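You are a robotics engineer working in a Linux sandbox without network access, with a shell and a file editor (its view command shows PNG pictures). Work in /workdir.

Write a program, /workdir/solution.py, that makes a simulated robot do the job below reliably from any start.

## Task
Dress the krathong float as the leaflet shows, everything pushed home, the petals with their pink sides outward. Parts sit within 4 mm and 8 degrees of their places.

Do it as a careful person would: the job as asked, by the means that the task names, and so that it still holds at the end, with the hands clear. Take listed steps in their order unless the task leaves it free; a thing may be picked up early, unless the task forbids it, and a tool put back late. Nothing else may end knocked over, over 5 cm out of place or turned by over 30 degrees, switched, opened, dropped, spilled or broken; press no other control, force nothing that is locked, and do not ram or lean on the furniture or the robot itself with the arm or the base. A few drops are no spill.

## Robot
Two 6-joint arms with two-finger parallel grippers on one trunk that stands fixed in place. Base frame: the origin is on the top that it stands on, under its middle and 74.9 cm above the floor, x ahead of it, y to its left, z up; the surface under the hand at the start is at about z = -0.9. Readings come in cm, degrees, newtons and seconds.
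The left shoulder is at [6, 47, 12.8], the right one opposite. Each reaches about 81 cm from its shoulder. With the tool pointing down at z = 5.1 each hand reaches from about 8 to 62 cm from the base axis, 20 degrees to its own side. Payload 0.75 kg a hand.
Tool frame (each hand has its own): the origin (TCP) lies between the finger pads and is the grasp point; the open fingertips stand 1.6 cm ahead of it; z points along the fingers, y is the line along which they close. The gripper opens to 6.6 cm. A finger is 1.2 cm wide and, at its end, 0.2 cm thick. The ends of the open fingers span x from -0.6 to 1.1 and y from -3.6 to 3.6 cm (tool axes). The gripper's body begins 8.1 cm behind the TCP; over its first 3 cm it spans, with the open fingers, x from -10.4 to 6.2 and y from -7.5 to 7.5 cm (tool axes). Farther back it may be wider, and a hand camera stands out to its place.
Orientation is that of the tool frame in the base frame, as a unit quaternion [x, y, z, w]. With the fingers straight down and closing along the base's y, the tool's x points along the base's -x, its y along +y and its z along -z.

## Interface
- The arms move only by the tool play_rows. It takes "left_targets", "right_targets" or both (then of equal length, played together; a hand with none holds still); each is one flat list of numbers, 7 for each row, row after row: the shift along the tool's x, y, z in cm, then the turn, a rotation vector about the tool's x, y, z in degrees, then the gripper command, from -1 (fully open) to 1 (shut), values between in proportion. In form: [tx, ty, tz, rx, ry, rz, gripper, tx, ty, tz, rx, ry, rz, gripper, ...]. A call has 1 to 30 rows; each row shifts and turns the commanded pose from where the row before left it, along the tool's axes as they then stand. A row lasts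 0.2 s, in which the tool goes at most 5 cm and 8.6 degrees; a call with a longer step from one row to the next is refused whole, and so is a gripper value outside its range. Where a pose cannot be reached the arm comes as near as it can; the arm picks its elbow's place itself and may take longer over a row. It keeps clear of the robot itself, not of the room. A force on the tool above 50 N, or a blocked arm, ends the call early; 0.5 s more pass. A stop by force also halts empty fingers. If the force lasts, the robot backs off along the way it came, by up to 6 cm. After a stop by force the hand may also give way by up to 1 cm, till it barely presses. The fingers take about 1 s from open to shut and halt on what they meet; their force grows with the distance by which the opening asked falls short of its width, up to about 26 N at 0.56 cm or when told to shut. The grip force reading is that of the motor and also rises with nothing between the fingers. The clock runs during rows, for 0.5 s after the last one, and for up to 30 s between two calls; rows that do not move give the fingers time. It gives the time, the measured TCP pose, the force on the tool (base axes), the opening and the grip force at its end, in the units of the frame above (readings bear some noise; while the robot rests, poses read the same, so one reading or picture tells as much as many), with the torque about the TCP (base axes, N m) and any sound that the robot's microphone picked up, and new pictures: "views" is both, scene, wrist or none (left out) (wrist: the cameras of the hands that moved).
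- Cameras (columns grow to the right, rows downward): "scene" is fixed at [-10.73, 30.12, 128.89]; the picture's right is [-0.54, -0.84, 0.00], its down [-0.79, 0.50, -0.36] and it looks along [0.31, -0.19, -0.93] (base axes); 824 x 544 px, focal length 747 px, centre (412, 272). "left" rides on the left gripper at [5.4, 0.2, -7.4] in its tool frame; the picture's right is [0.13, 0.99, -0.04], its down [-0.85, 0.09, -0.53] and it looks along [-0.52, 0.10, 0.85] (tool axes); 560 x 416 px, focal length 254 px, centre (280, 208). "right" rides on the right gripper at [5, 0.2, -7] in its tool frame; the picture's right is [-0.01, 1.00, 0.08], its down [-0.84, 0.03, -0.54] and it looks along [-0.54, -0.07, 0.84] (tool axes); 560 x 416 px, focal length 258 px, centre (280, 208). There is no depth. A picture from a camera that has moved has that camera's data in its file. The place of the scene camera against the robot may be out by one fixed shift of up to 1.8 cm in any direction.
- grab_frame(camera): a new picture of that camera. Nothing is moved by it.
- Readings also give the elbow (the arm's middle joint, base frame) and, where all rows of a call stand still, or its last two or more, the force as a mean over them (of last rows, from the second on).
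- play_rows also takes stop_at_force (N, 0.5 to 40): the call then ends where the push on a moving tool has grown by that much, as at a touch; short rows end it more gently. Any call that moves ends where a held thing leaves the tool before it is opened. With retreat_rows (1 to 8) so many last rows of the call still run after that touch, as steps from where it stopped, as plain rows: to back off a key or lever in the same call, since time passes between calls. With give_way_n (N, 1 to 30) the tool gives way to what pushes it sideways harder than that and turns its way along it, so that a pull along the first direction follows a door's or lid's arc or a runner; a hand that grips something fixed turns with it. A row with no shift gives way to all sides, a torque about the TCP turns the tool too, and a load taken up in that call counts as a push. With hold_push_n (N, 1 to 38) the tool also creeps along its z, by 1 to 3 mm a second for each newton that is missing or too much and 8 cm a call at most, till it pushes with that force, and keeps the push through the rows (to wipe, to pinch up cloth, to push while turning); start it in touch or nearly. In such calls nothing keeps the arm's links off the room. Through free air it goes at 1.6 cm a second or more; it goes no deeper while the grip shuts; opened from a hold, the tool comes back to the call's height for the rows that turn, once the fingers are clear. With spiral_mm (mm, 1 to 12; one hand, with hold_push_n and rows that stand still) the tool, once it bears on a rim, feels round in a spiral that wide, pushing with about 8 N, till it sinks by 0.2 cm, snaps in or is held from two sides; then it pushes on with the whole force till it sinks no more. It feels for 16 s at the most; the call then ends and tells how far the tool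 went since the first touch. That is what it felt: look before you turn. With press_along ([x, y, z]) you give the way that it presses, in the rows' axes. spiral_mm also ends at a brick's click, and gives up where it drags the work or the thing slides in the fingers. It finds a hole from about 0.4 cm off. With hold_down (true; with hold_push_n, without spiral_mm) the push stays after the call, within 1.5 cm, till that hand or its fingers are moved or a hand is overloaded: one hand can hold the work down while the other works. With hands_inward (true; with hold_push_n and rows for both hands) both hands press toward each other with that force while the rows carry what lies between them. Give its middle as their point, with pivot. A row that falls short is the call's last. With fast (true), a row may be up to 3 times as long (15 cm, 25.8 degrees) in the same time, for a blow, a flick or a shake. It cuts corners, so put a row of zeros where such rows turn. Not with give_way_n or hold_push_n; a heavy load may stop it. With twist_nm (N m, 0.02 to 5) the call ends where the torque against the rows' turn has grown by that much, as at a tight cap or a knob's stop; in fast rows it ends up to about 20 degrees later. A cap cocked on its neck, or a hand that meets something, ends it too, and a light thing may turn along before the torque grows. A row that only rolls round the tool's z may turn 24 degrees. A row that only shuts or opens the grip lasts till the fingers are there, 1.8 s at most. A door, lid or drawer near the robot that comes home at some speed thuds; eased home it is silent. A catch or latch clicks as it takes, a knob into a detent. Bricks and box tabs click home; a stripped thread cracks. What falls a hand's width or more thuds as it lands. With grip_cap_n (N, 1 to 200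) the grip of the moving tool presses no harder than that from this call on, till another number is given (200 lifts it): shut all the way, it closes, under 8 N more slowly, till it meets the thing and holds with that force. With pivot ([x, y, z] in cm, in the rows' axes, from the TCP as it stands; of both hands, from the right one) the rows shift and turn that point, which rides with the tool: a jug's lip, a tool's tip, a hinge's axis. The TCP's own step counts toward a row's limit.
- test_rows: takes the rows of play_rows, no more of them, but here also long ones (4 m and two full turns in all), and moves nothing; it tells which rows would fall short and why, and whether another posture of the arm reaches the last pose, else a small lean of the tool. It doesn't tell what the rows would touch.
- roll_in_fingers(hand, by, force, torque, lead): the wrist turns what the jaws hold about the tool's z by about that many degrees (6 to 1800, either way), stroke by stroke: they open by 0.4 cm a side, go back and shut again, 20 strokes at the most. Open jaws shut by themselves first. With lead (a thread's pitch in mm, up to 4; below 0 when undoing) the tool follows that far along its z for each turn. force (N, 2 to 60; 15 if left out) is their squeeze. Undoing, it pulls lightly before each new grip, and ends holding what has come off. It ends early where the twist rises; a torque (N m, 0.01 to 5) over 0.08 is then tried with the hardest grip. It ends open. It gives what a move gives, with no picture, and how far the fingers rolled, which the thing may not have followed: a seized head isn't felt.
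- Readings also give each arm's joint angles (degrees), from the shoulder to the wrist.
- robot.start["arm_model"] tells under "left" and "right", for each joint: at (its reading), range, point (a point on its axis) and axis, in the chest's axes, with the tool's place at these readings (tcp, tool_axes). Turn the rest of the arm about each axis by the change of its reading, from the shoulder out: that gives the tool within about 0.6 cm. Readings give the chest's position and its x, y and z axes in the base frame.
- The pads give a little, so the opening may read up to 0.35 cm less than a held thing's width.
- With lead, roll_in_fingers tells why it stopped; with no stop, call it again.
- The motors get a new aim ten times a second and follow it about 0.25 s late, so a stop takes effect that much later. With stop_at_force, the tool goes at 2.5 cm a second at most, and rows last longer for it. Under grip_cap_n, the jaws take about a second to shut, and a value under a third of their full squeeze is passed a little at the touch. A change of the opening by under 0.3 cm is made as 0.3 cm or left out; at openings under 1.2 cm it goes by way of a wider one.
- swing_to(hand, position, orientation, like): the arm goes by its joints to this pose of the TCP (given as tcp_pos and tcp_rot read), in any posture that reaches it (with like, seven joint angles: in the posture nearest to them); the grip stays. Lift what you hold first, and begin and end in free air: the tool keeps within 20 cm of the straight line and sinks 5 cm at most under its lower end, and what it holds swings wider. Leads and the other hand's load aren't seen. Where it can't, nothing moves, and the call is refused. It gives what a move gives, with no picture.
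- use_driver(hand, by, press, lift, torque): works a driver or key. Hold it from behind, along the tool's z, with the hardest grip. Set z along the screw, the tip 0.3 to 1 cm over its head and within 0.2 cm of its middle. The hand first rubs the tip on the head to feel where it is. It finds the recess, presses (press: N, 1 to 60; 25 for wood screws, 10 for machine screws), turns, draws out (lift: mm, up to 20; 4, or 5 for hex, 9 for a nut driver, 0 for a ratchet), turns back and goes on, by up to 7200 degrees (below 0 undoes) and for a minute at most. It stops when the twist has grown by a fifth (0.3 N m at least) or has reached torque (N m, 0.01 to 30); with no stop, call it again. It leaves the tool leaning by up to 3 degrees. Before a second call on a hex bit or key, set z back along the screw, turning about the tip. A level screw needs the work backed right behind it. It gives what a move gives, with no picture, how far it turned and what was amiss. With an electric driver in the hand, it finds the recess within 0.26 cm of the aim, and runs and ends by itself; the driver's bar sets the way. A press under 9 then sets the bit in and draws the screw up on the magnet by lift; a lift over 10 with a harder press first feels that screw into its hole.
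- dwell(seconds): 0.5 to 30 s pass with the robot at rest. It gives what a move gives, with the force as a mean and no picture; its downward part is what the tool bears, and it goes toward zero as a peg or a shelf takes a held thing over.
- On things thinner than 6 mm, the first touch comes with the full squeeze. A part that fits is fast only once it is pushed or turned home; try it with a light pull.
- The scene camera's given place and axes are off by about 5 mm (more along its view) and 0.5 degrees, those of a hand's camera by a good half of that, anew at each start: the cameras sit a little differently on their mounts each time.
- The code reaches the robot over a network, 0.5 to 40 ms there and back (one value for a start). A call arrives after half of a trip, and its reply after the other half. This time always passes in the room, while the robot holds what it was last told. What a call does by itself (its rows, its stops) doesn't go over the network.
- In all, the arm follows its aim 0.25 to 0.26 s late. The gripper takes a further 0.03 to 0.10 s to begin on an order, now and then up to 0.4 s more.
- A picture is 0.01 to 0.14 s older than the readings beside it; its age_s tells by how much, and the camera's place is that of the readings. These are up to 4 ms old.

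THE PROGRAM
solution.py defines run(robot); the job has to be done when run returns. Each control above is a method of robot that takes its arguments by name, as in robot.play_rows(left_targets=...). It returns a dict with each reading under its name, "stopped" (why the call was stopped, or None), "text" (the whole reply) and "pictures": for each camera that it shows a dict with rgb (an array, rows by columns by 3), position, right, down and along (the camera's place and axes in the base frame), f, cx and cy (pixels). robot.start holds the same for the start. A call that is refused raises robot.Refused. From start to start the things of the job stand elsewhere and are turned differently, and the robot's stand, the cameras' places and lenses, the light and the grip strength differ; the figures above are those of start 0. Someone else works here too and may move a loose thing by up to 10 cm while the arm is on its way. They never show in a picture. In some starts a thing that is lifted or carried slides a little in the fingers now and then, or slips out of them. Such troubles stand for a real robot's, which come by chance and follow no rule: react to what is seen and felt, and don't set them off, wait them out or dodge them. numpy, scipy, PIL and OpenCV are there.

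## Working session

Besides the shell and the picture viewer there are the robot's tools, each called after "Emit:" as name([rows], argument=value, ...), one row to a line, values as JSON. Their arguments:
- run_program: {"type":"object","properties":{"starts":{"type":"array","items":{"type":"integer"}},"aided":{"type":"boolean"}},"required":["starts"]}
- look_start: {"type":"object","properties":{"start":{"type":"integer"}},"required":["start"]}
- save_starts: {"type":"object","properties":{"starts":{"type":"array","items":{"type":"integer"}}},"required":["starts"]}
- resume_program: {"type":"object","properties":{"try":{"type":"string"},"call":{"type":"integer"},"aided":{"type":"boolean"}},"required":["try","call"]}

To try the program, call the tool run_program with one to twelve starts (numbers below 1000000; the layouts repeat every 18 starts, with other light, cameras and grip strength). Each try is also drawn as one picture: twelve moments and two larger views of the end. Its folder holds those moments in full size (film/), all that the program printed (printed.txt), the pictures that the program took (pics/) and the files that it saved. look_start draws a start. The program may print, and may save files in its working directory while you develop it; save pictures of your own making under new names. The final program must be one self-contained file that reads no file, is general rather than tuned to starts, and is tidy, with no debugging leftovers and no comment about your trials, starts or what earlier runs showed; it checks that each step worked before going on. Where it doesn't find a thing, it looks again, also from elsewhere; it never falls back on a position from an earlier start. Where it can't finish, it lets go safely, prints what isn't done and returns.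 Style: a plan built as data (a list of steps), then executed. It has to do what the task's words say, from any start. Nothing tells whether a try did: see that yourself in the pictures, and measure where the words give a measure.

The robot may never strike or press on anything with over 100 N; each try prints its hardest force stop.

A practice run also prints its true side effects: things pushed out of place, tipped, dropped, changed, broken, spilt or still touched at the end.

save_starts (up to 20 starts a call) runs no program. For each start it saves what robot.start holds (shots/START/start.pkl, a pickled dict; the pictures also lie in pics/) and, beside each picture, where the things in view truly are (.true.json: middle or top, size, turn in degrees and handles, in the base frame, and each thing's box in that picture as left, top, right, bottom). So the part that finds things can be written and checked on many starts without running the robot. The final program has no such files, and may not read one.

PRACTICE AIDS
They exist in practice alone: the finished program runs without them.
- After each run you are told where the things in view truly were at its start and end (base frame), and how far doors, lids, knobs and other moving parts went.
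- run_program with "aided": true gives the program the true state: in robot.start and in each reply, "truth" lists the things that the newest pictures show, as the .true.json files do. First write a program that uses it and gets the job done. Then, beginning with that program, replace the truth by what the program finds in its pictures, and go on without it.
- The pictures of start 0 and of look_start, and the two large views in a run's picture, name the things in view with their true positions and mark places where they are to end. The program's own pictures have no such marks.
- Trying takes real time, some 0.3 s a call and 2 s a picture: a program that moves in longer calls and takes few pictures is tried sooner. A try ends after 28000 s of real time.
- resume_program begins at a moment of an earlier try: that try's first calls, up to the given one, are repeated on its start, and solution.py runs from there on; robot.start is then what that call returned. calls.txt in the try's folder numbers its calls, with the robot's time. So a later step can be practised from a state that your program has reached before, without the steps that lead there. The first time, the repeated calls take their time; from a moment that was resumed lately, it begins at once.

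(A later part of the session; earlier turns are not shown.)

```bash
cd /workdir && cat src/60_job.py
```

```text
# ---------------------------------------------------------------- the job

# Views as turn from the arm's own heading, lean and roll in degrees, and distance.
HIGH_VIEWS = [(0, 15, 0, 22), (0, 25, 80, 21), (0, 22, 145, 21), (30, 30, 60, 21), (-30, 30, 0, 21),
              (-25, 25, -80, 22), (0, 22, -145, 21), (25, 15, -60, 24)]
LOW_VIEWS = [(-60, 35, 0, 19), (-30, 20, 0, 23), (-20, 45, 0, 19), (0, 30, 0, 16), (20, 45, 0, 19),
             (30, 20, 0, 23), (60, 35, 0, 19)]
WIDE_VIEWS = [(-40, 22, 0, 40), (-10, 15, 0, 35), (35, 18, 0, 37), (70, 22, 0, 40)]
FLOAT_VIEWS = [[(-25, 12, 0, 36), (25, 25, 0, 36)], [(-15, 32, 0, 33), (40, 18, 0, 34)],
               [(-45, 25, 0, 34), (10, 18, 0, 31)]]
# Small moves that may bring a hidden hole into view, as rise, shift and tilt in degrees; the smallest come first.
PEEKS = sorted(itertools.product((0.5, 2.5, 5, 8), np.vstack([ring(way, 12 if way else 1) for way in range(6)]),
                                 (0, 8, 16, 24)), key=lambda peek: peek[0] / 2 + np.linalg.norm(peek[1]) + peek[2] / 3)
RESTS = [(22, 26, 28, -50), (28, 42, 28, -10)]  # where the left hand waits, with its heading in degrees
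IN_HAND = np.array([0.3, 0.12, 0.3, 0.025, 0.08, 0.025])  # how far a part may sit off, along and round the tool's axes


class Job:
    """Carries out steps, each of which checks its own result."""

    def __init__(self, robot):
        self.arms = [Arm(robot, hand) for hand in HANDS]
        for arm, partner in zip(self.arms, self.arms[::-1]):
            arm.partner = partner
        self.homes = {arm: arm.tool for arm in self.arms}
        self.room, self.leaflet, self.stations = None, None, {}
        self.sightings, self.calibrated = [], False
        self.failures = []  # the tool poses of grasps that went wrong
        self.close_ups = []  # pictures in which a part was not as expected
        self.knacks = {key: Knack() for key in itertools.product(self.arms, ORDER)}
        self.float_views = itertools.cycle(FLOAT_VIEWS)
        self.side_view = None  # the other hand's picture of the held part, with the holding tool's pose then

    def execute(self, plan):
        for step in plan:
            trace("STEP", step.action)  #D
            try:
                getattr(self, step.action)(*step.args)
            except Trouble:
                self.failures += [grasp.part.pose @ grasp.tool for grasp in step.args if isinstance(grasp, Grasp)]
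                raise

    def count(self):
        return len(self.room.seated()) if self.room else 0

    def preparation(self):
        """The steps that find out how things stand, at the start or after a trouble."""
        if not self.calibrated:
            actions = ["wake", "find_float", "learn_arms", "survey", "choose_stations", "refine_arms"]
        elif any(arm.kind for arm in self.arms):
            actions = ["wake", "inspect_float", "choose_stations"]
        else:
            actions = ["wake", "inspect_float", "survey", "choose_stations"]
        return [Step(action) for action in actions]

    def dressing(self):
        """The steps that dress the float; where it stands too tight for them, it is first drawn into the open."""
        try:
            return Planner(self.room, self.arms, self.failures).plan()
        except Trouble:
            self.execute([Step("draw_float", (min(ring(4.5, 16), key=self.room.crowding),))] + self.preparation())
            return Planner(self.room, self.arms, self.failures).plan()

    # ------------------------------------------------------------ getting about

    def wake(self):
        for arm in self.arms:
            arm.resume()
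            if arm.kind and not arm.feels(arm.kind):
                trace("LOST", arm.kind.name, arm.tool[:3, 3], arm.width)  #D
                arm.kind = arm.hold = None

    def move(self, arm, goal, elbow_room=0.0):
        """Whether the tool got to a pose by a clear way; it stays where that is too near the other arm."""
        q, space = arm.chain.inverse(goal, margin=4 * DEG), Space(self.room, arm)
        if q is None:
            raise Trouble("the %s hand can't reach its goal" % arm.hand)
        legs = space.way(q) if space.room_to_partner(q) > elbow_room else None
        for leg in legs or []:
            arm.follow(leg)
        return legs is not None

    def travel(self, arm, goal, elbow_room=5.0):
        """Take the tool to a pose, sending the other hand as far off as it takes."""
        for rests, need in [((), elbow_room), (RESTS, 5.0), (RESTS[1:], 0.0)]:
            if rests:
                self.park(arm.partner, rests)
            if self.move(arm, goal, need):
                return
        raise Trouble("the %s hand has no clear way" % arm.hand)

    def retire(self, arm, rests):
        poses = [pose((x, y * arm.side, z), tool_axes(turn * DEG * arm.side, 18 * DEG)) for x, y, z, turn in rests]
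        return any(gap(arm.tool, T)[0] < 2 for T in poses) or any(self.move(arm, T) for T in poses)

    def park(self, arm, rests=RESTS):
        """Take a hand to its own side; where the other one hems it in, that one goes first."""
        if not self.retire(arm, rests) and not (self.retire(arm.partner, RESTS) and self.retire(arm, rests)):
            raise Trouble("the %s hand has no clear way" % arm.hand)

    def roomy(self, arm, T, need=2.0):
        q = arm.chain.inverse(T)
        return q is not None and overhang(q) < 13.5 and Space(self.room, arm).room_to_things(q) > need

    def look_at(self, arm, target, views):
        """Pictures of a target from these views, or from the nearest ones that the arm can take."""
        arm.fingers(Arm.OPEN)
        self.park(arm.partner)
        for turn, lean, roll, distance in views:
            heading = arm.chain.heading(target) + arm.side * turn * DEG
            for factor, more in itertools.product((1, 1.15, 0.85, 1.3), (0, 10, -10, 20)):
                T = arm.view(target, heading, (lean + more) * DEG, roll * DEG, distance * factor)
                if self.roomy(arm, T):
                    self.travel(arm, T)
                    yield arm.look()
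                    break
            else:  #D
                trace("no view", arm.hand, turn, lean, roll, distance)  #D

    # ------------------------------------------------------------ getting to know the room

    def find_float(self):
        """Find the float roughly, and take the room round it as filled till it has been seen."""
        level, glances = FLOAT_HEIGHT - 0.6, [(0, 0), (30, 4), (45, 0), (0, -6), (30, -10), (-25, 2)]
        for (turn, shift), arm in itertools.product(glances, self.arms):
            view = pose((shift, 0, 0)) @ self.homes[arm] @ flat_pose(0, 0, 0, arm.side * turn * DEG)
            if self.room:
                self.travel(arm, view)
            else:
                arm.partner.go(self.homes[arm.partner])
                arm.go(view)
            shot = arm.look()
            pixels, holes = match_holes(shot, level, 0.96, 1.0)
            trace("find", arm.hand, holes)  #D
            if len(holes) >= 10:
                self.room = Room(fit_flat(HOLES[holes] * 0.96, shot.on_level(pixels, level)), 0.96)
                return
        raise Trouble("the float is not to be seen")

    def sight(self, shot, within):
        """Keep where a picture shows the holes; gives the float's pose by them, which must be as expected."""
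        room = self.room
        pixels, holes = match_holes(shot, room.top[2, 3], room.scale, 0.8)
        trace("sight", shot.arm.hand, len(holes))  #D
        if len(holes) < 9:
            pixels, holes = holes_nearby(shot, room)
            if len(holes) < 4 or not self.stations:
                return room.top
        self.sightings.append((shot, pixels, holes))
        top = fit_flat(HOLES[holes] * room.scale, shot.on_level(pixels, room.top[2, 3]))
        if gap(top, room.top)[0] > within:
            raise Trouble("the float has been moved")
        return top

    def fit_arms(self):
        """Fit the arms' errors to the sightings; gives the float's pose and size."""
        before = [arm.errors for arm in self.arms]
        if all(sum(shot.arm is arm for shot, _, _ in self.sightings) >= 4 for arm in self.arms):
            top, scale, misses = calibrate(self.arms, self.sightings, self.room.top, self.room.scale)
            trace("cal", top[:3, 3], yaw_of(top) / DEG, scale * 100, misses.max(), len(misses), [round(np.abs(a.errors / ERROR_SPREAD).max(), 1) for a in self.arms])  #D
            if np.sum(misses > 0.7) < 2 and all(np.abs(arm.errors / ERROR_SPREAD).max() < 7 for arm in self.arms):
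                return top, scale
        for arm, errors in zip(self.arms, before):
            arm.assume(errors)
        raise Trouble("the float's holes don't fit together from view to view")

    def learn_arms(self):
        """Measure the arms' errors, and the float's place and size, on its holes."""
        self.sightings, self.leaflet, self.stations = [], None, {}
        first, second = self.arms
        for arm, views in [(first, HIGH_VIEWS[:5]), (second, HIGH_VIEWS), (first, HIGH_VIEWS[5:])]:
            for shot in self.look_at(arm, self.room.top[:3, 3], views):
                self.room.top = self.sight(shot, 12.0)
        self.room = Room(*self.fit_arms())

    def refine_arms(self):
        """Measure the arms again in postures like those that they will work in."""
        for arm in self.arms:
            for T in (self.stations[arm.partner][2], self.stations[arm][1], self.stations[arm][0]):
                self.travel(arm, T)
                self.sight(arm.look(), 2.0)
            for shot in self.look_at(arm, self.room.top[:3, 3], LOW_VIEWS):
                self.sight(shot, 2.0)
            self.park(arm)
        self.room.correct(*self.fit_arms())
        self.calibrated = True

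    def inspect_float(self):
        """See where the float stands now, and what sits in it."""
        room = self.room
        arm = min(self.arms, key=lambda arm: (arm.kind is not None, gap(arm.tool, room.top)[0]))
        shots = list(self.look_at(arm, room.top[:3, 3], next(self.float_views)))
        top = locate_float(shots, room)
        if gap(top, room.top)[0] > 1.5:
            self.stations = {}
        room.move_float(top)
        room.parts = [part for part in room.parts if part.hole is None] + seated_parts(shots, room)
        for part in room.seated().values():
            part.proud |= sits_proud(shots, room, part)

    def survey(self):
        """Find the leaflet, the racks and the parts that stand in them."""
        room, shots, self.close_ups = self.room, self.close_ups, []
        for turn, shift in [(0, (0, 0)), (-15, (10, -2)), (15, (-3, -8))]:
            for arm in self.arms:
                centre = np.array([self.homes[arm][0, 3] + shift[0], (27 + shift[1]) * arm.side, room.top[2, 3]])
                shots += self.look_at(arm, centre, [(first + turn, *rest) for first, *rest in WIDE_VIEWS])
                self.leaflet = self.leaflet or find_leaflet(shots + [shot for shot, _, _ in self.sightings], room)
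                room.fixtures["ahead"] = self.leaflet or room.fixtures["ahead"]
            racks, standing = find_racks(shots, room), []
            for name in ("petal", "marigold", "candle", "incense") if racks else ():
                standing += standing_parts(shots, room, racks.values(), room.kinds[name], standing)
            if len(standing) + len(room.seated()) == len(HOLES):
                room.parts = [*room.seated().values(), *standing]
                room.fixtures.update(racks)
                return
        raise Trouble("not all parts are to be seen")

    def choose_stations(self):
        self.stations = self.stations or {arm: self.station(arm) for arm in self.arms}

    def station(self, holder):
        """A free spot near the float: the poses in which one hand shows short and long parts and the other looks."""
        room, watcher, choices = self.room, holder.partner, []
        showing, watching = Space(room, holder, loaded=False), Space(room, watcher, loaded=False)
        for away, aside, lift in itertools.product((15, 13, 17, 9, 5), (0, 3, -3, 6, -6), (0, 3, 10)):
            spot = np.array([room.top[0, 3] - away, room.top[1, 3] + aside, room.table + 4 + lift])
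            low = pose(spot + UP * 5, tool_axes(holder.chain.heading(spot) + holder.side * 25 * DEG, 32 * DEG))
            shown = [holder.chain.inverse(T) for T in (low, raised(low, 7))]
            if any(q is None for q in shown) or (away < 12 and lift < 10):
                continue
            free = min(distances(room.walls(), spot[None])[0], cdist([spot + UP * 4], showing.points).min() - 3,
                       *map(showing.room_to_things, shown))
            for turn, lean, distance in [(10, 40, 24), (0, 42, 24), (0, 46, 26), (-10, 46, 28)]:
                heading = watcher.chain.heading(spot) + watcher.side * turn * DEG
                watch = watcher.view(spot + UP * 3.5, heading, lean * DEG, 0, distance)
                q = watcher.chain.inverse(watch)
                if q is not None:
                    apart = min(room_between(Space.body(watcher, q), Space.body(holder, p)) for p in shown)
                    folded = max(-q[1] / DEG - 26, 0)  # an arm that is folded far back reads less truly
                    drawback = abs(away - 15) + abs(aside) + 2 * lift + distance - turn / 5 + folded ** 2 / 2
                    choices.append((min(3, free, apart, watching.room_to_things(q)) - 0.03 * drawback,
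                                    (low, raised(low, 7), watch)))
        if not choices:
            raise Trouble("there is no spot where the hands can meet")
        trace("station", holder.hand, max(c[0] for c in choices), max(choices, key=lambda c: c[0])[1][0][:3, 3])  #D
        return max(choices, key=lambda choice: choice[0])[1]

    # ------------------------------------------------------------ handling parts

    def lay_fingers(self, spot, width, force):
        """Press the fingertips of a free hand on a spot, leaning no more than it takes; gives that arm."""
        arms = sorted((arm for arm in self.arms if not arm.kind), key=lambda arm: arm.chain.stretch(pose(spot)))
        for arm in arms:
            arm.fingers(width)
        for lean, arm, turn, roll in itertools.product((12, 25, 35), arms, (0, 40, -40, 80, -80, 120, -120),
                                                       (0, 60, -60, 120, -120)):
            touch = pose(spot, tool_axes(arm.chain.heading(spot) + turn * DEG, lean * DEG, roll * DEG)) @ pose(-TIPS)
            if all(self.roomy(arm, raised(touch, height), 0.4) for height in (1, 4)):
                self.travel(arm, raised(touch, 4))
                arm.lower(touch, TIPS)
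                arm.press(touch, TIPS, 1.0, force)
                trace("laid", arm.hand, lean, turn, roll, arm.offset(touch, TIPS), arm.force)  #D
                return arm
        raise Trouble("the fingertips have no room")

    def draw_float(self, shift):
        """Slide the float by its middle along a shift, as far as the soft arm follows."""
        arm = self.lay_fingers(self.room.top[:3, 3], 3.0, 3)
        arm.go(pose(shift) @ arm.tool, 0.3, hold_push_n=4)
        arm.resume()
        arm.draw(TIPS, 3)

    def press_home(self, part):
        """Press a part that sits too high down by its top."""
        arm = self.lay_fingers(apply(part.pose, UP * (part.kind.length - 0.4)), 0, 4)
        arm.ease(TIPS)
        arm.draw(TIPS, 3)
        part.proud = False

    def sight_part(self, arm, part, spread):
        """A standing part's pose as the hand's camera has it now; None where it isn't there, or not that way round."""
        room, T, shot = self.room, part.pose, arm.look()
        if part.hole is not None:
            T = register(shot, room)[0] @ inv(room.top) @ T
        fits = [fit_pose([(shot, np.eye(4))], part.kind.solids, T @ flat_pose(0, 0, 0, turn), np.array(spread),
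                         floor=room.floor(part), blinds=room.blinds(but=part), runs=2)
                for turn in ((0,) if part.kind.round else (0, np.pi))]
        scores = [mean_match(matches) for _, matches in fits]
        trace("part", part.kind.name, part.hole, (inv(T) @ fits[0][0])[:3, 3], rotvec((inv(T) @ fits[0][0])[:3, :3]) / DEG, np.array(scores))  #D
        keep("part", [shot], part.kind.solids, fits[0][0], room.floor(part))  #D
        if scores[0] > max(0.24 if part.hole is None and part.kind.round else 0.28, scores[-1] - 0.08):
            return fits[0][0]
        self.close_ups = [shot]
        return None

    def pick(self, grasp):
        arm, part, kind = grasp.arm, grasp.part, grasp.part.kind
        arm.fingers(kind.opening + (0.6 if part.hole is None else 0))
        self.travel(arm, backed(part.pose @ grasp.tool, BACK))
        slack = 0.45 if part.hole is None else 0.2
        found = self.sight_part(arm, part, [slack, slack, 0.05, 0.01, 0.01, 1e-4 if kind.round else 0.02])
        if found is None:
            raise Trouble("the %s is not where it was" % kind.name)
        if part.hole is None:
            self.room.move_rack(part, found)
        goal = found @ grasp.tool
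        arm.go(raised(goal, 1.0))
        arm.lower(goal, PAD)
        if np.hypot(*arm.offset(goal, PAD)[:2]) > 0.1:
            arm.creep(goal, PAD, 0)
        hold = inv(arm.tool) @ found
        hold[1, 3] -= (hold @ grasp.tool)[1, 3]
        arm.fingers(0, kind.force)
        trace("grip", arm.width)  #D
        self.room.parts.remove(part)
        arm.kind, arm.hold = kind, hold
        if arm.feels(kind):
            arm.draw(hold[:3, 3], self.room.depth + 0.8)
            if arm.push > -Arm.BURDEN:
                return
            arm.lower(goal, PAD)
        self.let_go(arm, part)
        raise Trouble("the %s did not come out freely" % kind.name)

    def let_go(self, arm, part):
        arm.kind = arm.hold = None
        self.room.parts.append(part)
        arm.fingers(part.kind.opening)
        arm.go(backed(arm.tool, BACK))

    def gauge(self, arm):
        """Measure with both hands' cameras how the part sits in the fingers."""
        low, high, watch = self.stations[arm]
        shown = between(low, high, np.clip((np.linalg.norm(arm.hold[:3, 3]) - 6) / 6, 0, 1))
        self.travel(arm, shown, 5.0 if gap(arm.partner.tool, watch)[0] > 1.5 else 0.0)
        if gap(arm.partner.tool, watch)[0] > 1.5 and not self.move(arm.partner, watch):
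            self.stations = {}
            self.park(arm)
            raise Trouble("the %s hand has no clear way" % arm.partner.hand)
        arm.partner.fingers(Arm.OPEN)
        own = arm.look()
        self.side_view = arm.partner.look(), own.tool
        views = [(own, own.tool), self.side_view]
        fits = {width: fit_pose(views, arm.kind.solids, arm.hold, IN_HAND * width, about=pose(PAD), runs=2)
                for width in (1, 2.5, 5)}
        best = max(fits, key=lambda width: mean_match(fits[width][1]) - 0.01 * width)
        hold, matches = fit_pose(views, arm.kind.solids, fits[best][0], IN_HAND, about=np.eye(4), runs=3)
        trace("gauge", arm.kind.name, hold[:3, 3], hold[:3, 3] - arm.hold[:3, 3], rotvec(hold[:3, :3] @ arm.hold[:3, :3].T) / DEG, np.array([mean_match([m]) for m in matches]), arm.width, best)  #D
        keep("gauge", [own, self.side_view[0]], arm.kind.solids, own.tool @ hold)  #D
        if mean_match(matches[:1]) < 0.22 or mean_match(matches[1:]) < 0.3:
            raise Trouble("the %s is not in the fingers as it should be" % arm.kind.name)
        arm.hold = hold

    def over_hole(self, grasp, top):
        """The tool pose that has the held part upright on the mouth of its hole."""
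        room, hold = self.room, grasp.arm.hold
        mouth = top @ inv(room.top) @ room.mouth(grasp.part.hole)
        spin = yaw_of(grasp.tool) - yaw_of(inv(hold)) if grasp.part.kind.round else 0.0
        return mouth @ flat_pose(0, 0, 0, spin) @ inv(hold)

    def aim(self, grasp):
        """Hover over the hole and see exactly where it is; gives the tool pose for the part's tip on it."""
        arm, room = grasp.arm, self.room
        goal = self.over_hole(grasp, room.top)
        self.travel(arm, raised(goal, HOVER + 2))
        arm.go(raised(goal, HOVER))
        shot = arm.look()
        hold, matches = fit_pose([(shot, shot.tool), self.side_view], arm.kind.solids, arm.hold, IN_HAND,
                                 about=np.eye(4), runs=2)
        trace("hover", hold[:3, 3] - arm.hold[:3, 3], np.array([mean_match([m]) for m in matches]), arm.width)  #D
        keep("hover", [shot], arm.kind.solids, shot.tool @ hold)  #D
        if mean_match(matches[:1]) < 0.25 or gap(hold, arm.hold)[0] > 0.2:
            return None
        arm.hold = between(arm.hold, hold, 0.5)
        return self.over_hole(grasp, self.sight_hole(shot, grasp.part.hole))

    def sight_hole(self, shot, hole, may_peek=True):
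        """The float's pose as the hovering hand sees it; the hand steps aside for that where no hole shows."""
        arm, room = shot.arm, self.room
        held = [(solid, shot.tool @ arm.hold) for solid in arm.kind.solids]
        top, found = register(shot, room)
        if len(found) < 4 and not float_in_place(shot, room, held):
            raise Trouble("the float is not where it was")
        room.move_float(flat_pose(*top[:2, 3], room.top[2, 3], yaw_of(top)))
        path = may_peek and hole not in found and len(found) < 2 and self.way_to_peek(shot, hole, held)
        if path:
            arm.follow(path, 1.2)
            top = self.sight_hole(arm.look(), hole, False)
            arm.follow(path[-2::-1], 1.2)
            arm.go(raised(shot.tool, 1.0))
            arm.go(shot.tool)
        return top

    def way_to_peek(self, shot, hole, held):
        """A short clear way from the place of a picture to one that shows the hole, or None."""
        arm, room = shot.arm, self.room
        space, rim = Space(room, arm), apply(room.mouth(hole), ring(0.7, 8))
        need = min(0.7, 0.8 * space.rooms(arm.q).min())
        for rise, shift, tilt in PEEKS:
            T = pose(shift) @ raised(shot.tool, rise) @ pose(PAD, rot([0, tilt * DEG, 0])) @ pose(-PAD)
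            back = shot.tool @ inv(T)
            if shot.sees(apply(back, rim), held + [(solid, back @ P) for solid, P in room.blinds()]).all():
                up = arm.chain.line(arm.q, raised(shot.tool, rise))
                across = up and arm.chain.line(up[-1], T)
                if across and space.clear(up + across, need):
                    trace("peek", rise, shift, tilt)  #D
                    return up + across
        return None

    def insert(self, grasp):
        """Set the held part into its hole and push it home, measuring it anew after each miss."""
        arm, knack = grasp.arm, self.knacks[grasp.arm, grasp.part.kind.name]
        for _ in range(8):
            goal = self.aim(grasp)
            if goal is not None:
                trace("shift", knack.SHIFTS[knack.best])  #D
                goal, tip = knack.correct(goal), arm.hold[:3, 3]
                home = self.push_home(arm, goal, tip)
                depth = -arm.offset(goal, tip)[2]
                trace("SUNK" if home else "MISS", arm.kind.name, grasp.part.hole, _, depth)  #D
                knack.learn(home, depth)
                if depth < 0.35:
                    arm.lift_off(tip)
                arm.ease(tip)
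                if home:
                    return
                arm.draw(tip, depth + 0.8)
                if depth > 1.3:
                    raise Trouble("the %s gave way" % arm.kind.name)
            self.gauge(arm)
        raise Trouble("the %s won't go home" % arm.kind.name)

    def push_home(self, arm, goal, tip):
        """Whether the tip goes freely into the hole, not giving way in the fingers, and is then felt on its bottom."""
        kind, depth = arm.kind, self.room.depth
        arm.line_up(goal, tip)
        if arm.press(goal, tip, 0.65, kind.touch) < 0.5 or not self.sits_firm(arm):
            return False
        goal = pose(arm.offset(goal, tip) * [1, 1, 0]) @ goal
        arm.press(goal, tip, depth - 0.4, kind.push)
        force = np.clip(arm.push + kind.touch, kind.touch, kind.push)
        return abs(arm.press(goal, tip, depth + 0.6, force) - depth) < 0.5

    def sits_firm(self, arm):
        """Whether the hand's camera shows the held part as it was measured."""
        shot, spread = arm.look(), np.array([0.15, 0.1, 0.2, 0.08, 0.1, 0.04])
        hold, matches = fit_pose([(shot, shot.tool)], arm.kind.solids, arm.hold, spread, about=pose(PAD),
                                 floor=self.room.top[2, 3], blinds=self.room.blinds(), runs=2)
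        trace("entered", (inv(arm.hold) @ hold)[:3, 3], np.array([gap(hold, arm.hold)[1] / DEG, mean_match(matches), len(matches[0])]))  #D
        keep("entered", [shot], arm.kind.solids, shot.tool @ hold)  #D
        return mean_match(matches) > 0.25 and np.linalg.norm((inv(arm.hold) @ hold)[:3, 3] / arm.kind.leeway) < 1

    def release(self, grasp):
        """Let go of the part, and see that it stays."""
        arm, part = grasp.arm, grasp.part
        part.pose = self.room.seat(part.hole)
        self.let_go(arm, part)
        if self.sight_part(arm, part, [0.05, 0.05, 0.3, 0.03, 0.03, 1e-4 if part.kind.round else 0.04]) is None:
            raise Trouble("the %s did not stay in its hole" % part.kind.name)

    def check_dressing(self):
        if self.count() < len(HOLES):
            raise Trouble("a part has left the float")
        if any(part.proud for part in self.room.parts):
            raise Trouble("a part sits too high")

    def carry_aside(self, arm):
        if arm.kind:
            self.travel(arm, self.station(arm)[1])

    def put_down(self, arm):
        """Lower what a hand still holds till it touches, and let go there."""
        if arm.kind:
            points = np.vstack([apply(arm.tool @ arm.hold, arm.kind.skin), hand_corners(arm.tool, Arm.OPEN)])
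            arm.lower(raised(arm.tool, self.room.table + 0.3 - points[:, 2].min()), PAD)
            arm.kind = arm.hold = None
        arm.fingers(Arm.OPEN)


def run(robot):
    job, troubles = Job(robot), []
    setbacks = (Trouble, robot.Refused, ValueError, RuntimeError)  # the last two come from fits that break down
    expose(job)  #D
    ending = [Step("inspect_float"), Step("check_dressing")] + [Step("park", (arm,)) for arm in job.arms]
    while len(troubles) < 20 and sum(count == job.count() for count, _ in troubles) < 4:
        try:
            job.execute(job.preparation())
            job.execute(job.dressing() + ending)
            print("The krathong is dressed.")
            return
        except setbacks as trouble:
            trace("TROUBLE", trouble if isinstance(trouble, Trouble) else traceback.format_exc())  #D
            troubles.append((job.count(), trouble))
    retreat = [Step(action, (arm,)) for action in ("carry_aside", "put_down", "park") for arm in job.arms]
    for step in [Step("wake")] + retreat if job.room else []:
        try:
            job.execute([step])
        except setbacks as trouble:
            print("Could not %s: %s." % (step.action.replace("_", " "), trouble))
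    lacking = [name for hole, name in enumerate(HOLE_KINDS) if not job.room or hole not in job.room.seated()]
    print("Not done, since %s. The float lacks: %s." % (troubles[-1][1], ", ".join(lacking) or "nothing"))
```

```bash
cd /workdir && cat src/20_arm.py && cat src/15_shapes.py
```

```text
# ---------------------------------------------------------------- cameras

def camera_pose(picture):
    axes = np.c_[picture["right"], picture["down"], picture["along"]]
    return pose(picture["position"], Rotation.from_matrix(axes).as_matrix())


def white_balance(rgb):
    """The gains that take a camera's colour cast away, by the palest things in one of its pictures."""
    paleness = rgb.min(2)
    gains = np.array([1, 1, 0.92]) / (rgb[paleness >= np.percentile(paleness, 70)].mean(0) + 1)
    return gains / gains.min()


class Shot:
    """A hand camera's picture with the readings that go with it."""

    def __init__(self, arm, picture):
        self.arm, self.q, self.maps = arm, arm.q, {}
        self.rgb = np.minimum(picture["rgb"] * arm.gains + 0.5, 255).astype(np.uint8)
        self.centre = np.array([picture["cx"], picture["cy"]]) - 0.5
        self.rest = inv(arm.model.forward(self.q)) @ camera_pose(picture) @ inv(arm.mount)
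        self.fingers = finger_solids(arm.tool, arm.width) + finger_solids(arm.partner.tool, arm.partner.width)
        self.place()

    def place(self):
        """Put the camera where the arm's calibration says that it truly was."""
        self.tool = self.arm.chain.forward(self.q) @ self.rest
        self.camera, self.f = self.tool @ self.arm.lens, self.arm.f

    @property
    def eye(self):
        return self.camera[:3, 3]

    def project(self, points):
        local = apply(inv(self.camera), points)
        return local[..., :2] / np.maximum(local[..., 2:], 0.5) * self.f + self.centre

    def rays(self, pixels):
        flat = (np.asarray(pixels, float) - self.centre) / self.f
        return np.concatenate([flat, np.ones_like(flat[..., :1])], -1) @ self.camera[:3, :3].T

    def on_level(self, pixels, z):
        rays = self.rays(pixels)
        return self.eye + rays * ((z - self.eye[2]) / np.minimum(rays[..., 2:], -1e-3))

    def shows(self, pixels, margin=0):
        return np.all(np.abs(pixels - self.centre) < self.centre - margin, axis=-1)

    def sample(self, tint, pixels):
        """How near the colour at these pixels (rows by columns by 2) is to a tint; without one, the colour itself."""
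        if tint not in self.maps:
            image = cv2.GaussianBlur(self.rgb.astype(np.float32), (0, 0), 0.6) + 10
            if tint:
                r, g, b = cv2.split(np.log(image))
                image = -np.hypot(1.6 * (r - g - TINTS[tint][0]), b - g - TINTS[tint][1])
            self.maps[tint] = image
        return cv2.remap(self.maps[tint], pixels.astype(np.float32), None, cv2.INTER_LINEAR,
                         borderMode=cv2.BORDER_REPLICATE)

    def sees(self, points, blinds=()):
        """Which points lie in the picture and behind neither a finger nor one of the (solid, pose) pairs."""
        seen = self.shows(self.project(points), 4) & ((points - self.eye) @ self.camera[:3, 2] > 2)
        ways = unit(points - self.eye)
        for solid, T in [*self.fingers, *blinds]:
            near = seen & (np.linalg.norm(np.cross(ways, apply(T, solid.middle) - self.eye), axis=1) < solid.radius)
            if near.any():
                seen[near] = solid.hit(apply(inv(T), self.eye), apply(inv(T), points[near])) > 1
        return seen


# ---------------------------------------------------------------- arms

class Arm:
    """Moves one arm in true poses, making up for its joints' errors and friction."""

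    OPEN = 6.6
    DRAG = 4.0  # the upward force in N that the joints' friction feigns while the tool comes down
    BURDEN = 14.5  # a pull in N that neither friction nor a part's weight explains

    def __init__(self, robot, hand):
        start = robot.start
        self.robot, self.hand, self.partner = robot, hand, None
        self.model = Chain(start["arm_model"][hand], np.array(start["chest position"]))
        self.side = np.sign(self.model.shoulder[1])
        self.sag = np.array([0, 1, 0.4, 0, 0, 0]) * DEG  # joint minus aim, without friction
        self.grip = -1.0
        self.kind = self.hold = None  # what it holds, and that part's pose in the tool frame
        self.note(start)
        self.aim = self.q
        picture = start["pictures"][hand]
        self.focal, self.gains = picture["f"], white_balance(np.asarray(picture["rgb"]))
        self.field = picture["cy"] / self.focal  # the slope of the picture's upper edge
        self.mount = inv(self.model.forward(self.q)) @ camera_pose(picture)
        self.assume(np.zeros(49))

    def assume(self, errors):
        """Take these as the errors of the joints, of the camera's seat and of its focal length."""
        self.errors = errors
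        self.chain = self.model.bent(errors[:42].reshape(6, 7))
        self.lens = self.mount @ pose(errors[42:45], rot(errors[45:48]))
        self.f = self.focal * (1 + errors[48])

    def note(self, reply):
        """Take in a reply's readings; the tool's pose adds digits to the joint angles."""
        h = self.hand
        self.width, self.push = reply[h + "_grip_width"], reply[h + "_contact_force"][2] - self.DRAG
        self.force = np.array(reply[h + "_contact_force"])  #D
        q = np.array(reply[h + "_joint angles"])[JOINTS] * DEG
        T, J = self.model.jacobian(q)
        turn = rotvec(Rotation.from_quat(reply[h + "_tcp_rot"]).as_matrix() @ T[:3, :3].T)
        self.q = q + damped_step(J, np.r_[reply[h + "_tcp_pos"] - T[:3, 3], turn], 12, 15)

    @property
    def tool(self):
        return self.chain.forward(self.q)

    def view(self, target, heading, lean, roll, distance):
        """The tool pose that has a target so far from the camera, and ahead of the fingertips in its picture."""
        R = tool_axes(heading, lean, roll)
        eye = target - R @ self.lens[:3, :3] @ unit(np.array([0, -0.25, 1])) * distance
        return pose(eye - R @ self.lens[:3, 3], R)

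    def look(self):
        return Shot(self, self.play([], still=2, views="wrist")["pictures"][self.hand])

    def resume(self):
        """Give the motors a known aim where the arm stands, since rows only count from the last one."""
        self.aim = self.q - self.sag
        T = self.model.forward(self.aim)
        try:
            self.note(self.robot.swing_to(
                hand=self.hand, position=T[:3, 3].tolist(), like=(np.insert(self.aim, 2, 0) / DEG).tolist(),
                orientation=Rotation.from_matrix(T[:3, :3]).as_quat().tolist()))
        except self.robot.Refused:
            self.aim = self.q

    def play(self, aims, still=0, views="none", **options):
        """Lead the motors' aim through these joint angles, one row each."""
        before = self.q
        aims = [self.aim, *aims]
        way = np.sign(aims[-1] - aims[max(len(aims) - 3, 0)])
        aims = aims[1:] + aims[-1:] * still
        for first in range(0, len(aims), 30):
            rows = []
            for q in aims[first:first + 30]:
                step = inv(self.model.forward(self.aim)) @ self.model.forward(q)
                rows += [*step[:3, 3], *(rotvec(step[:3, :3]) / DEG), self.grip]
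                self.aim = q
            targets = {self.hand + "_targets": [float(v) for v in rows]}
            reply = self.robot.play_rows(views=views, **targets, **options)
            self.note(reply)
            if reply["stopped"] or "out of reach" in reply["text"]:
                self.resume()
                raise Trouble("the %s hand was stopped" % self.hand)
        if self.push < 2.5:
            lag, band = self.q - self.aim, self.band(self.q)
            sliding = (self.q - before) * way > 0.1 * DEG
            self.sag = np.where(sliding, lag + way * band, np.clip(self.sag, lag - band, lag + band))
        return reply

    def load(self, q):
        """How far the arm is stretched out, 1 being usual."""
        wrist = self.chain.frames(q)[1][4]
        return (np.hypot(*(wrist - self.chain.shoulder)[:2]) + 10) / 52

    def band(self, q):
        """How far friction lets each joint trail its aim, either way."""
        return np.array([0.1, self.load(q), 0.2, 0.1, 0.08, 0.1]) * DEG

    def follow(self, path, pace=2.5, **options):
        """Go through joint angles, aiming past them by what weight and friction hold back."""
        aims, last = [self.aim], self.q
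        side = np.clip((self.aim - self.q + self.sag) / self.band(self.q), -1, 1)
        for q in path:
            side = np.clip(side + (q - last) / (0.2 * DEG), -1, 1)
            self.sag[1] *= self.load(q) / self.load(last)
            goal, begin = q - self.sag + side * self.band(q), aims[-1]
            length, angle = gap(self.model.forward(begin), self.model.forward(goal))
            count = int(max(length / pace, angle / (6.5 * DEG), np.abs(goal - begin).max() / (7 * DEG))) + 1
            aims += [begin + (goal - begin) * (i + 1) / count for i in range(count)]
            last = q
        if path:
            self.play(aims[1:], **options)

    def go(self, goal, pace=1.2, **options):
        """Move the tool along a straight line."""
        path = self.chain.line(self.q, goal)
        if path is None:
            raise Trouble("the %s hand can't go there" % self.hand)
        self.follow(path, pace, **options)

    def fingers(self, width, force=200):
        """Set the opening; at 0 the fingers shut with the given force."""
        grip = float(np.clip(1 - 2 * width / self.OPEN, -1, 1))
        if grip != self.grip:
            self.grip = grip
            self.play([], still=3, grip_cap_n=force)

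    def feels(self, kind):
        """Whether the shut fingers stand as far apart as a part of this kind is thick."""
        return 0.4 * kind.thickness < self.width < 1.3 * kind.thickness + 0.2

    def offset(self, goal, point):
        """Where a tool point is against where it would be with the tool at the goal."""
        return apply(self.tool, point) - apply(goal, point)

    def creep(self, goal, point, rise, gain=0.8):
        """One small step up or down that steers a tool point toward the goal's plumb line."""
        T, J = self.chain.jacobian(self.q, point)
        turn = rotvec(goal[:3, :3] @ T[:3, :3].T)
        turn *= gain * max(0.0, 1 - 0.7 * DEG / (np.linalg.norm(turn) + 1e-9))
        self.play([self.aim + damped_step(J, np.r_[-gain * self.offset(goal, point)[:2], rise, turn], 6, 1)])
        trace("creep", rise, self.offset(goal, point), self.force, self.width)  #D

    def lower(self, goal, point, height=0.0):
        """Come down in even steps till a tool point is so high above its goal, or something is in the way."""
        for _ in range(8 + int(2 * self.offset(goal, point)[2])):
            left = self.offset(goal, point)[2] - height
            if left < 0.15 or self.push > 4:
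                return
            self.creep(goal, point, -left / np.ceil(left / 0.65))

    def line_up(self, goal, point):
        """Bring a tool point to just above its goal, coming down afresh where it lands beside the plumb line."""
        for within in (0.07, 0.08, 0.1, np.inf):
            self.lower(goal, point, 0.35)
            if np.hypot(*self.offset(goal, point)[:2]) < within:
                return
            self.go(raised(goal, 3.5))
            self.go(raised(goal, 2.0))

    def press(self, goal, point, depth, force):
        """Lower a tool point so deep under its goal, or till it meets that force; tells how deep it is then."""
        for _ in range(16):
            if -self.offset(goal, point)[2] > depth or self.push > force:
                break
            self.creep(goal, point, -np.clip((force - self.push) / 8, 0.15, 0.35))
        return -self.offset(goal, point)[2]

    def ease(self, point):
        """Take the push off, so that the arm won't spring when the fingers open."""
        for _ in range(6):
            if self.push > 0:
                self.creep(self.tool, point, 0.1 + self.push / 15)

    def lift_off(self, point):
        """Take a tool point off a surface by shoulder and elbow alone; the wrist would start first and drag it."""
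        start, J = self.chain.jacobian(self.q, point)
        levers = J[2] * [0, 1, 1, 0, 0, 0]
        for _ in range(8):
            if self.offset(start, point)[2] < 0.12:
                self.play([self.aim + 0.45 * levers / (levers @ levers)])
                trace("lift", self.offset(start, point), self.force)  #D

    def draw(self, point, height):
        """Pull a tool point straight up."""
        start = self.tool
        for _ in range(16):
            if self.offset(start, point)[2] > height:
                return
            self.creep(start, point, 0.65)


def damped_step(J, miss, lever, damping):
    """The joint step that best makes up a miss of place and turn, turns counting with the lever."""
    weight = np.array([1, 1, 1, lever, lever, lever])
    A = J * weight[:, None]
    return np.linalg.solve(A.T @ A + damping ** 2 * np.eye(6), A.T @ (miss * weight))

# ---------------------------------------------------------------- shapes

# Each colour as the logs of red and of blue over green, overdrawn so that paler views still lean to it.
TINTS = {"green": (-1.3, -1.3), "orange": (1.5, -1.0), "yellow": (0.15, -2.0), "pink": (1.0, 0.6),
         "purple": (0.9, 1.3), "red": (1.5, 0.1), "tan": (0.45, -1.4)}


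class Solid:
    """A convex piece of one colour."""

    def __init__(self, corners, tint=None):
        self.corners, self.tint = np.asarray(corners, float), tint
        hull = ConvexHull(self.corners)
        self.faces = hull.equations
        self.planes = np.unique(self.faces.round(5), axis=0)
        self.sides = np.c_[np.repeat(np.arange(len(self.faces)), 3), hull.neighbors.ravel()]
        self.edges = self.corners[hull.simplices[:, [1, 2, 2, 0, 0, 1]].reshape(-1, 2)]
        self.middle = self.corners.mean(0)
        self.radius = np.linalg.norm(self.corners - self.middle, axis=1).max()

    def scaled(self, scale):
        return Solid(self.corners * scale, self.tint)

    def hit(self, eye, points):
        """Where the ray from the eye through each point enters the piece: 1 at the point, inf for nowhere."""
        rate = (points - eye) @ self.planes[:, :3].T + 1e-9
        t = -(self.planes[:, :3] @ eye + self.planes[:, 3]) / rate
        enter, leave = np.where(rate < 0, t, -np.inf).max(1), np.where(rate > 0, t, np.inf).min(1)
        return np.where((enter < leave) & (leave > 0), enter, np.inf)

    def outline(self, eye, spacing):
        """Points of the outline, so many radians apart, their outward normals and the piece's width there."""
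        front = self.faces[:, :3] @ eye + self.faces[:, 3] > 0
        a, b = self.edges[front[self.sides[:, 0]] & ~front[self.sides[:, 1]]].transpose(1, 0, 2)
        ends = np.r_[0, np.cumsum(np.linalg.norm(unit(a - eye) - unit(b - eye), axis=1))]
        at = np.interp(np.arange(spacing / 2, ends[-1], spacing), ends, np.arange(len(ends)))
        a, b = a[at.astype(int)], b[at.astype(int)]
        points = a + (at % 1)[:, None] * (b - a)
        normals = unit(np.cross(b - a, points - eye))
        normals *= np.sign(np.sum(normals * (points - self.middle), axis=1))[:, None]
        steps = np.array([0.1, 0.2, 0.3, 0.45, 0.7, 1.0])
        inside = points[:, None] - normals[:, None] * steps[:, None]
        covered = np.isfinite(self.hit(eye, inside.reshape(-1, 3))).reshape(-1, len(steps))
        return points, normals, (covered * steps).max(1, initial=0) + 0.05

    def skin(self, spacing):
        """Points along the edges."""
        a, b = self.edges.transpose(1, 0, 2)
        t = np.linspace(0, 1, int(4 * self.radius / spacing) + 2)[:, None, None]
        points = np.vstack([self.corners, (a + t * (b - a)).reshape(-1, 3)])
        return points[np.unique((points / spacing).round(), axis=0, return_index=True)[1]]


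def turned(tint, *rings, count=12):
    """A round piece from (height, radius) pairs."""
    return Solid(np.vstack([ring(radius, count) + UP * height for height, radius in rings]), tint)


def mirrored(tint, *corners):
    """A piece from the corners on its +y side."""
    return Solid([(x, side * y, z) for x, y, z in corners for side in (1, -1)], tint)


def box(xs, ys, zs):
    return Solid(list(itertools.product(xs, ys, zs)))


def distances(placed, points):
    """How far each point is at the least from the nearest of the (solid, pose) pairs; below 0 inside."""
    planes = np.vstack([solid.planes @ inv(T) for solid, T in placed]).astype(np.float32)
    firsts = np.cumsum([len(solid.planes) for solid, _ in placed[:-1]], dtype=int)
    heights = planes[:, :3] @ points.T.astype(np.float32) + planes[:, 3:]
    return np.min([block.max(0) for block in np.split(heights, firsts)], axis=0)


# The hand in its tool frame: a finger with its pad on y = 0, then rail, motor, two cameras and wrist.
FINGER = np.array([(x, y, z) for z, xs, ys in [(1.65, (-0.35, 0.85), (0, 0.35)), (-4.5, (-2.3, 2.5), (0.45, 2.6)),
                                                 (-7.0, (-2.5, 2.7), (0.45, 2.6))] for x in xs for y in ys])
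FINGERS = {side: Solid(FINGER * [1, side, 1]) for side in (1, -1)}
HAND = [box((-3.6, 3.3), (-7.6, 7.6), (-10, -7)), box((-2.6, 2.6), (-2.6, 2.6), (-16, -10)),
        box((4.2, 6.3), (-0.8, 1.4), (-9.2, -7)), box((-11.6, -3.5), (-2.4, 2.4), (-13.4, -9.5)),
        turned(None, (-15, 3.5), (-19, 5), (-24, 4), count=8)]
HAND_SKIN = np.vstack([solid.skin(3.0) for solid in HAND] + [solid.corners for solid in HAND])
# The trunk, the arms' bases, and the unseen room outside them.
SURROUND = [Solid(np.vstack([ring(5.5, 10) + (3, 0, -2), ring(5.5, 10) + (3, 0, 5), ring(4, 10) + (-10, 0, 45)])),
            *[Solid(np.vstack([ring(8, 10) + (6, 47 * side, z) for z in (-2, 16)])) for side in (1, -1)],
            *[box((-90, 90), (66 * side, 99 * side), (-9, 90)) for side in (1, -1)]]


def finger_solids(tool, width):
    return [(finger, tool @ pose((0, side * width / 2, 0))) for side, finger in FINGERS.items()]


def hand_corners(tool, width):
    return np.vstack([apply(tool, HAND_SKIN)] + [apply(T, solid.corners) for solid, T in finger_solids(tool, width)])


def room_to_points(tool, width, points):
    """The room between the hand and each point; all but the fingers count with a margin."""
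    rooms = np.full(len(points), 5.0)
    near = np.linalg.norm(points - apply(tool, (-2, 0, -7)), axis=1) < 16
    rooms[near] = np.minimum(distances(finger_solids(tool, width), points[near]),
                             distances([(solid, tool) for solid in HAND], points[near]) - 0.5)
    return rooms


def room_to_walls(tool, width, walls):
    rooms = distances(walls, hand_corners(tool, width))
    return min(rooms[:len(HAND_SKIN)].min() - 0.7, rooms.min())


# ---------------------------------------------------------------- the kit

# The kit's shapes at full size; its true size is measured on the float.
FLOAT_RADIUS, FLOAT_HEIGHT, RACK_HEIGHT, DEPTH = 10.0, 4.0, 2.6, 2.03
HOLES = np.vstack([np.zeros((1, 3)), ring(8.6, 8), ring(5.2, 5), ring(2.3, 3)])
HOLE_KINDS = ["candle"] + ["petal"] * 8 + ["marigold"] * 5 + ["incense"] * 3
HOLE_AREAS = np.array([1.14] + [0.43] * 8 + [0.13] * 5 + [0.06] * 3)
ORDER = ("marigold", "petal", "candle", "incense")

# A part's frame starts at its tip, with z along it and x toward a petal's pink side.
PETAL_FOLD = [(-0.4, 2.17, 6.26), (-0.19, 2.17, 6.26), (0.45, 0, 6.26)]
SHAPES = {
    "marigold": [turned("orange", *[(3.8 + 1.5 * np.sin(a), 1.78 * np.cos(a)) for a in np.linspace(-1.3, 1.3, 6)]),
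                 turned("green", (2.0, 0.33), (2.75, 0.6), count=8),
                 turned("tan", (0, 0.03), (0.42, 0.18), (2.1, 0.18), count=8)],
    "petal": [mirrored("green", (-0.4, 1.9, 2), (-0.19, 1.9, 2), (0.45, 0.6, 2), (-0.4, 2.75, 4.15),
                       (-0.19, 2.75, 4.15), (0.46, 1.2, 3.8), *PETAL_FOLD),
              mirrored("green", *PETAL_FOLD, (1.03, 0.1, 9.7), (1.27, 0.1, 9.7)),
              mirrored("pink", *[(x, y, z) for x in (0.47, 0.5) for y, z in [(0.47, 2), (0.85, 3.57), (0, 5.2)]]),
              mirrored("tan", *[(x, 0.54, z) for x in (-0.17, 0.17) for z in (0, 2.05)])],
    "candle": [turned("yellow", (0, 0.45), (0.25, 0.61), (10.0, 0.61), (10.7, 0.18))],
    "incense": [turned("purple", (5.23, 0.21), (17.05, 0.21), count=8),
                turned("red", (0, 0.03), (0.35, 0.125), (5.23, 0.125), count=8)],
}
# Thickness between the pads, how far off one picture may put the tip, and the heights that show the colour.
TRAITS = {"marigold": (3.2, 0.9, (3.8,)), "petal": (0.9, (0.6, 1.9, 1.9), (5.8, 6.6, 7.4)),
          "candle": (1.2, 1.9, (3, 4.5, 6, 7.5, 9)), "incense": (0.45, 0.9, (6, 7.5, 9, 10.5, 12, 14, 16))}
# In N: the grip, a push that means a touch, and the hardest push inside a hole.
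FORCES = {"marigold": (10, 3.5, 5), "petal": (22, 3.3, 15), "candle": (20, 4, 10), "incense": (20, 2.5, 2.5)}
# Where the pads go (x and z), the tilt of the faces there, and the fingers' leans with their drawbacks.
GRIPS = {"marigold": [(0, 3.85, 0, {25: 0, 35: 0.1, 45: 0.5})],
         "petal": [(0.05, 4.6, 0, {35: 1.8, 45: 2.1}),  # the leaf flexes there, and the pads can lock it bent
                   (0.2, 7.05, 11, {-8: 1.0, 0: 0.7, 8: 0.5, 16: 0.4, 25: 0.4, 35: 0.4, 45: 0.6})],
         "candle": [(0, 8.2, 0, {20: 0.1, 30: 0, 40: 0.3})],
         "incense": [(0, 11.5, 0, {15: 0.2, 20: 0.1, 25: 0, 32: 0.2}), (0, 14, 0, {12: 0.7, 20: 0.6, 30: 0.6})]}


class Kind:
    """One kind of part at the kit's true size."""

    def __init__(self, name, scale):
        self.name, self.round = name, name != "petal"
        self.holes = [i for i, kind in enumerate(HOLE_KINDS) if kind == name]
        self.solids = [solid.scaled(scale) for solid in SHAPES[name]]
        self.skin = np.vstack([solid.skin(0.8) for solid in self.solids])
        self.length = max(solid.corners[:, 2].max() for solid in self.solids) + 0.4
        self.skin = np.vstack([self.skin, [*self.skin[self.skin[:, 2].argmax(), :2], self.length]])
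        self.force, self.touch, self.push = FORCES[name]
        thickness, self.leeway, heights = TRAITS[name]
        self.thickness, self.core = thickness * scale, np.array(heights) * scale
        self.opening = self.thickness + 1.2
        if name == "marigold":
            self.skin[:, :2] *= 0.92  # its fringe gives way
        self.grips = [(pose((x * scale, 0, z * scale), rot([0, tilt * DEG, 0]) @ tool_axes(side * 90 * DEG, lean * DEG))
                       @ pose(-PAD), drawback)
                      for x, z, tilt, leans in GRIPS[name] for lean, drawback in leans.items()
                      for side in ((0,) if self.round else (1, -1))]
```

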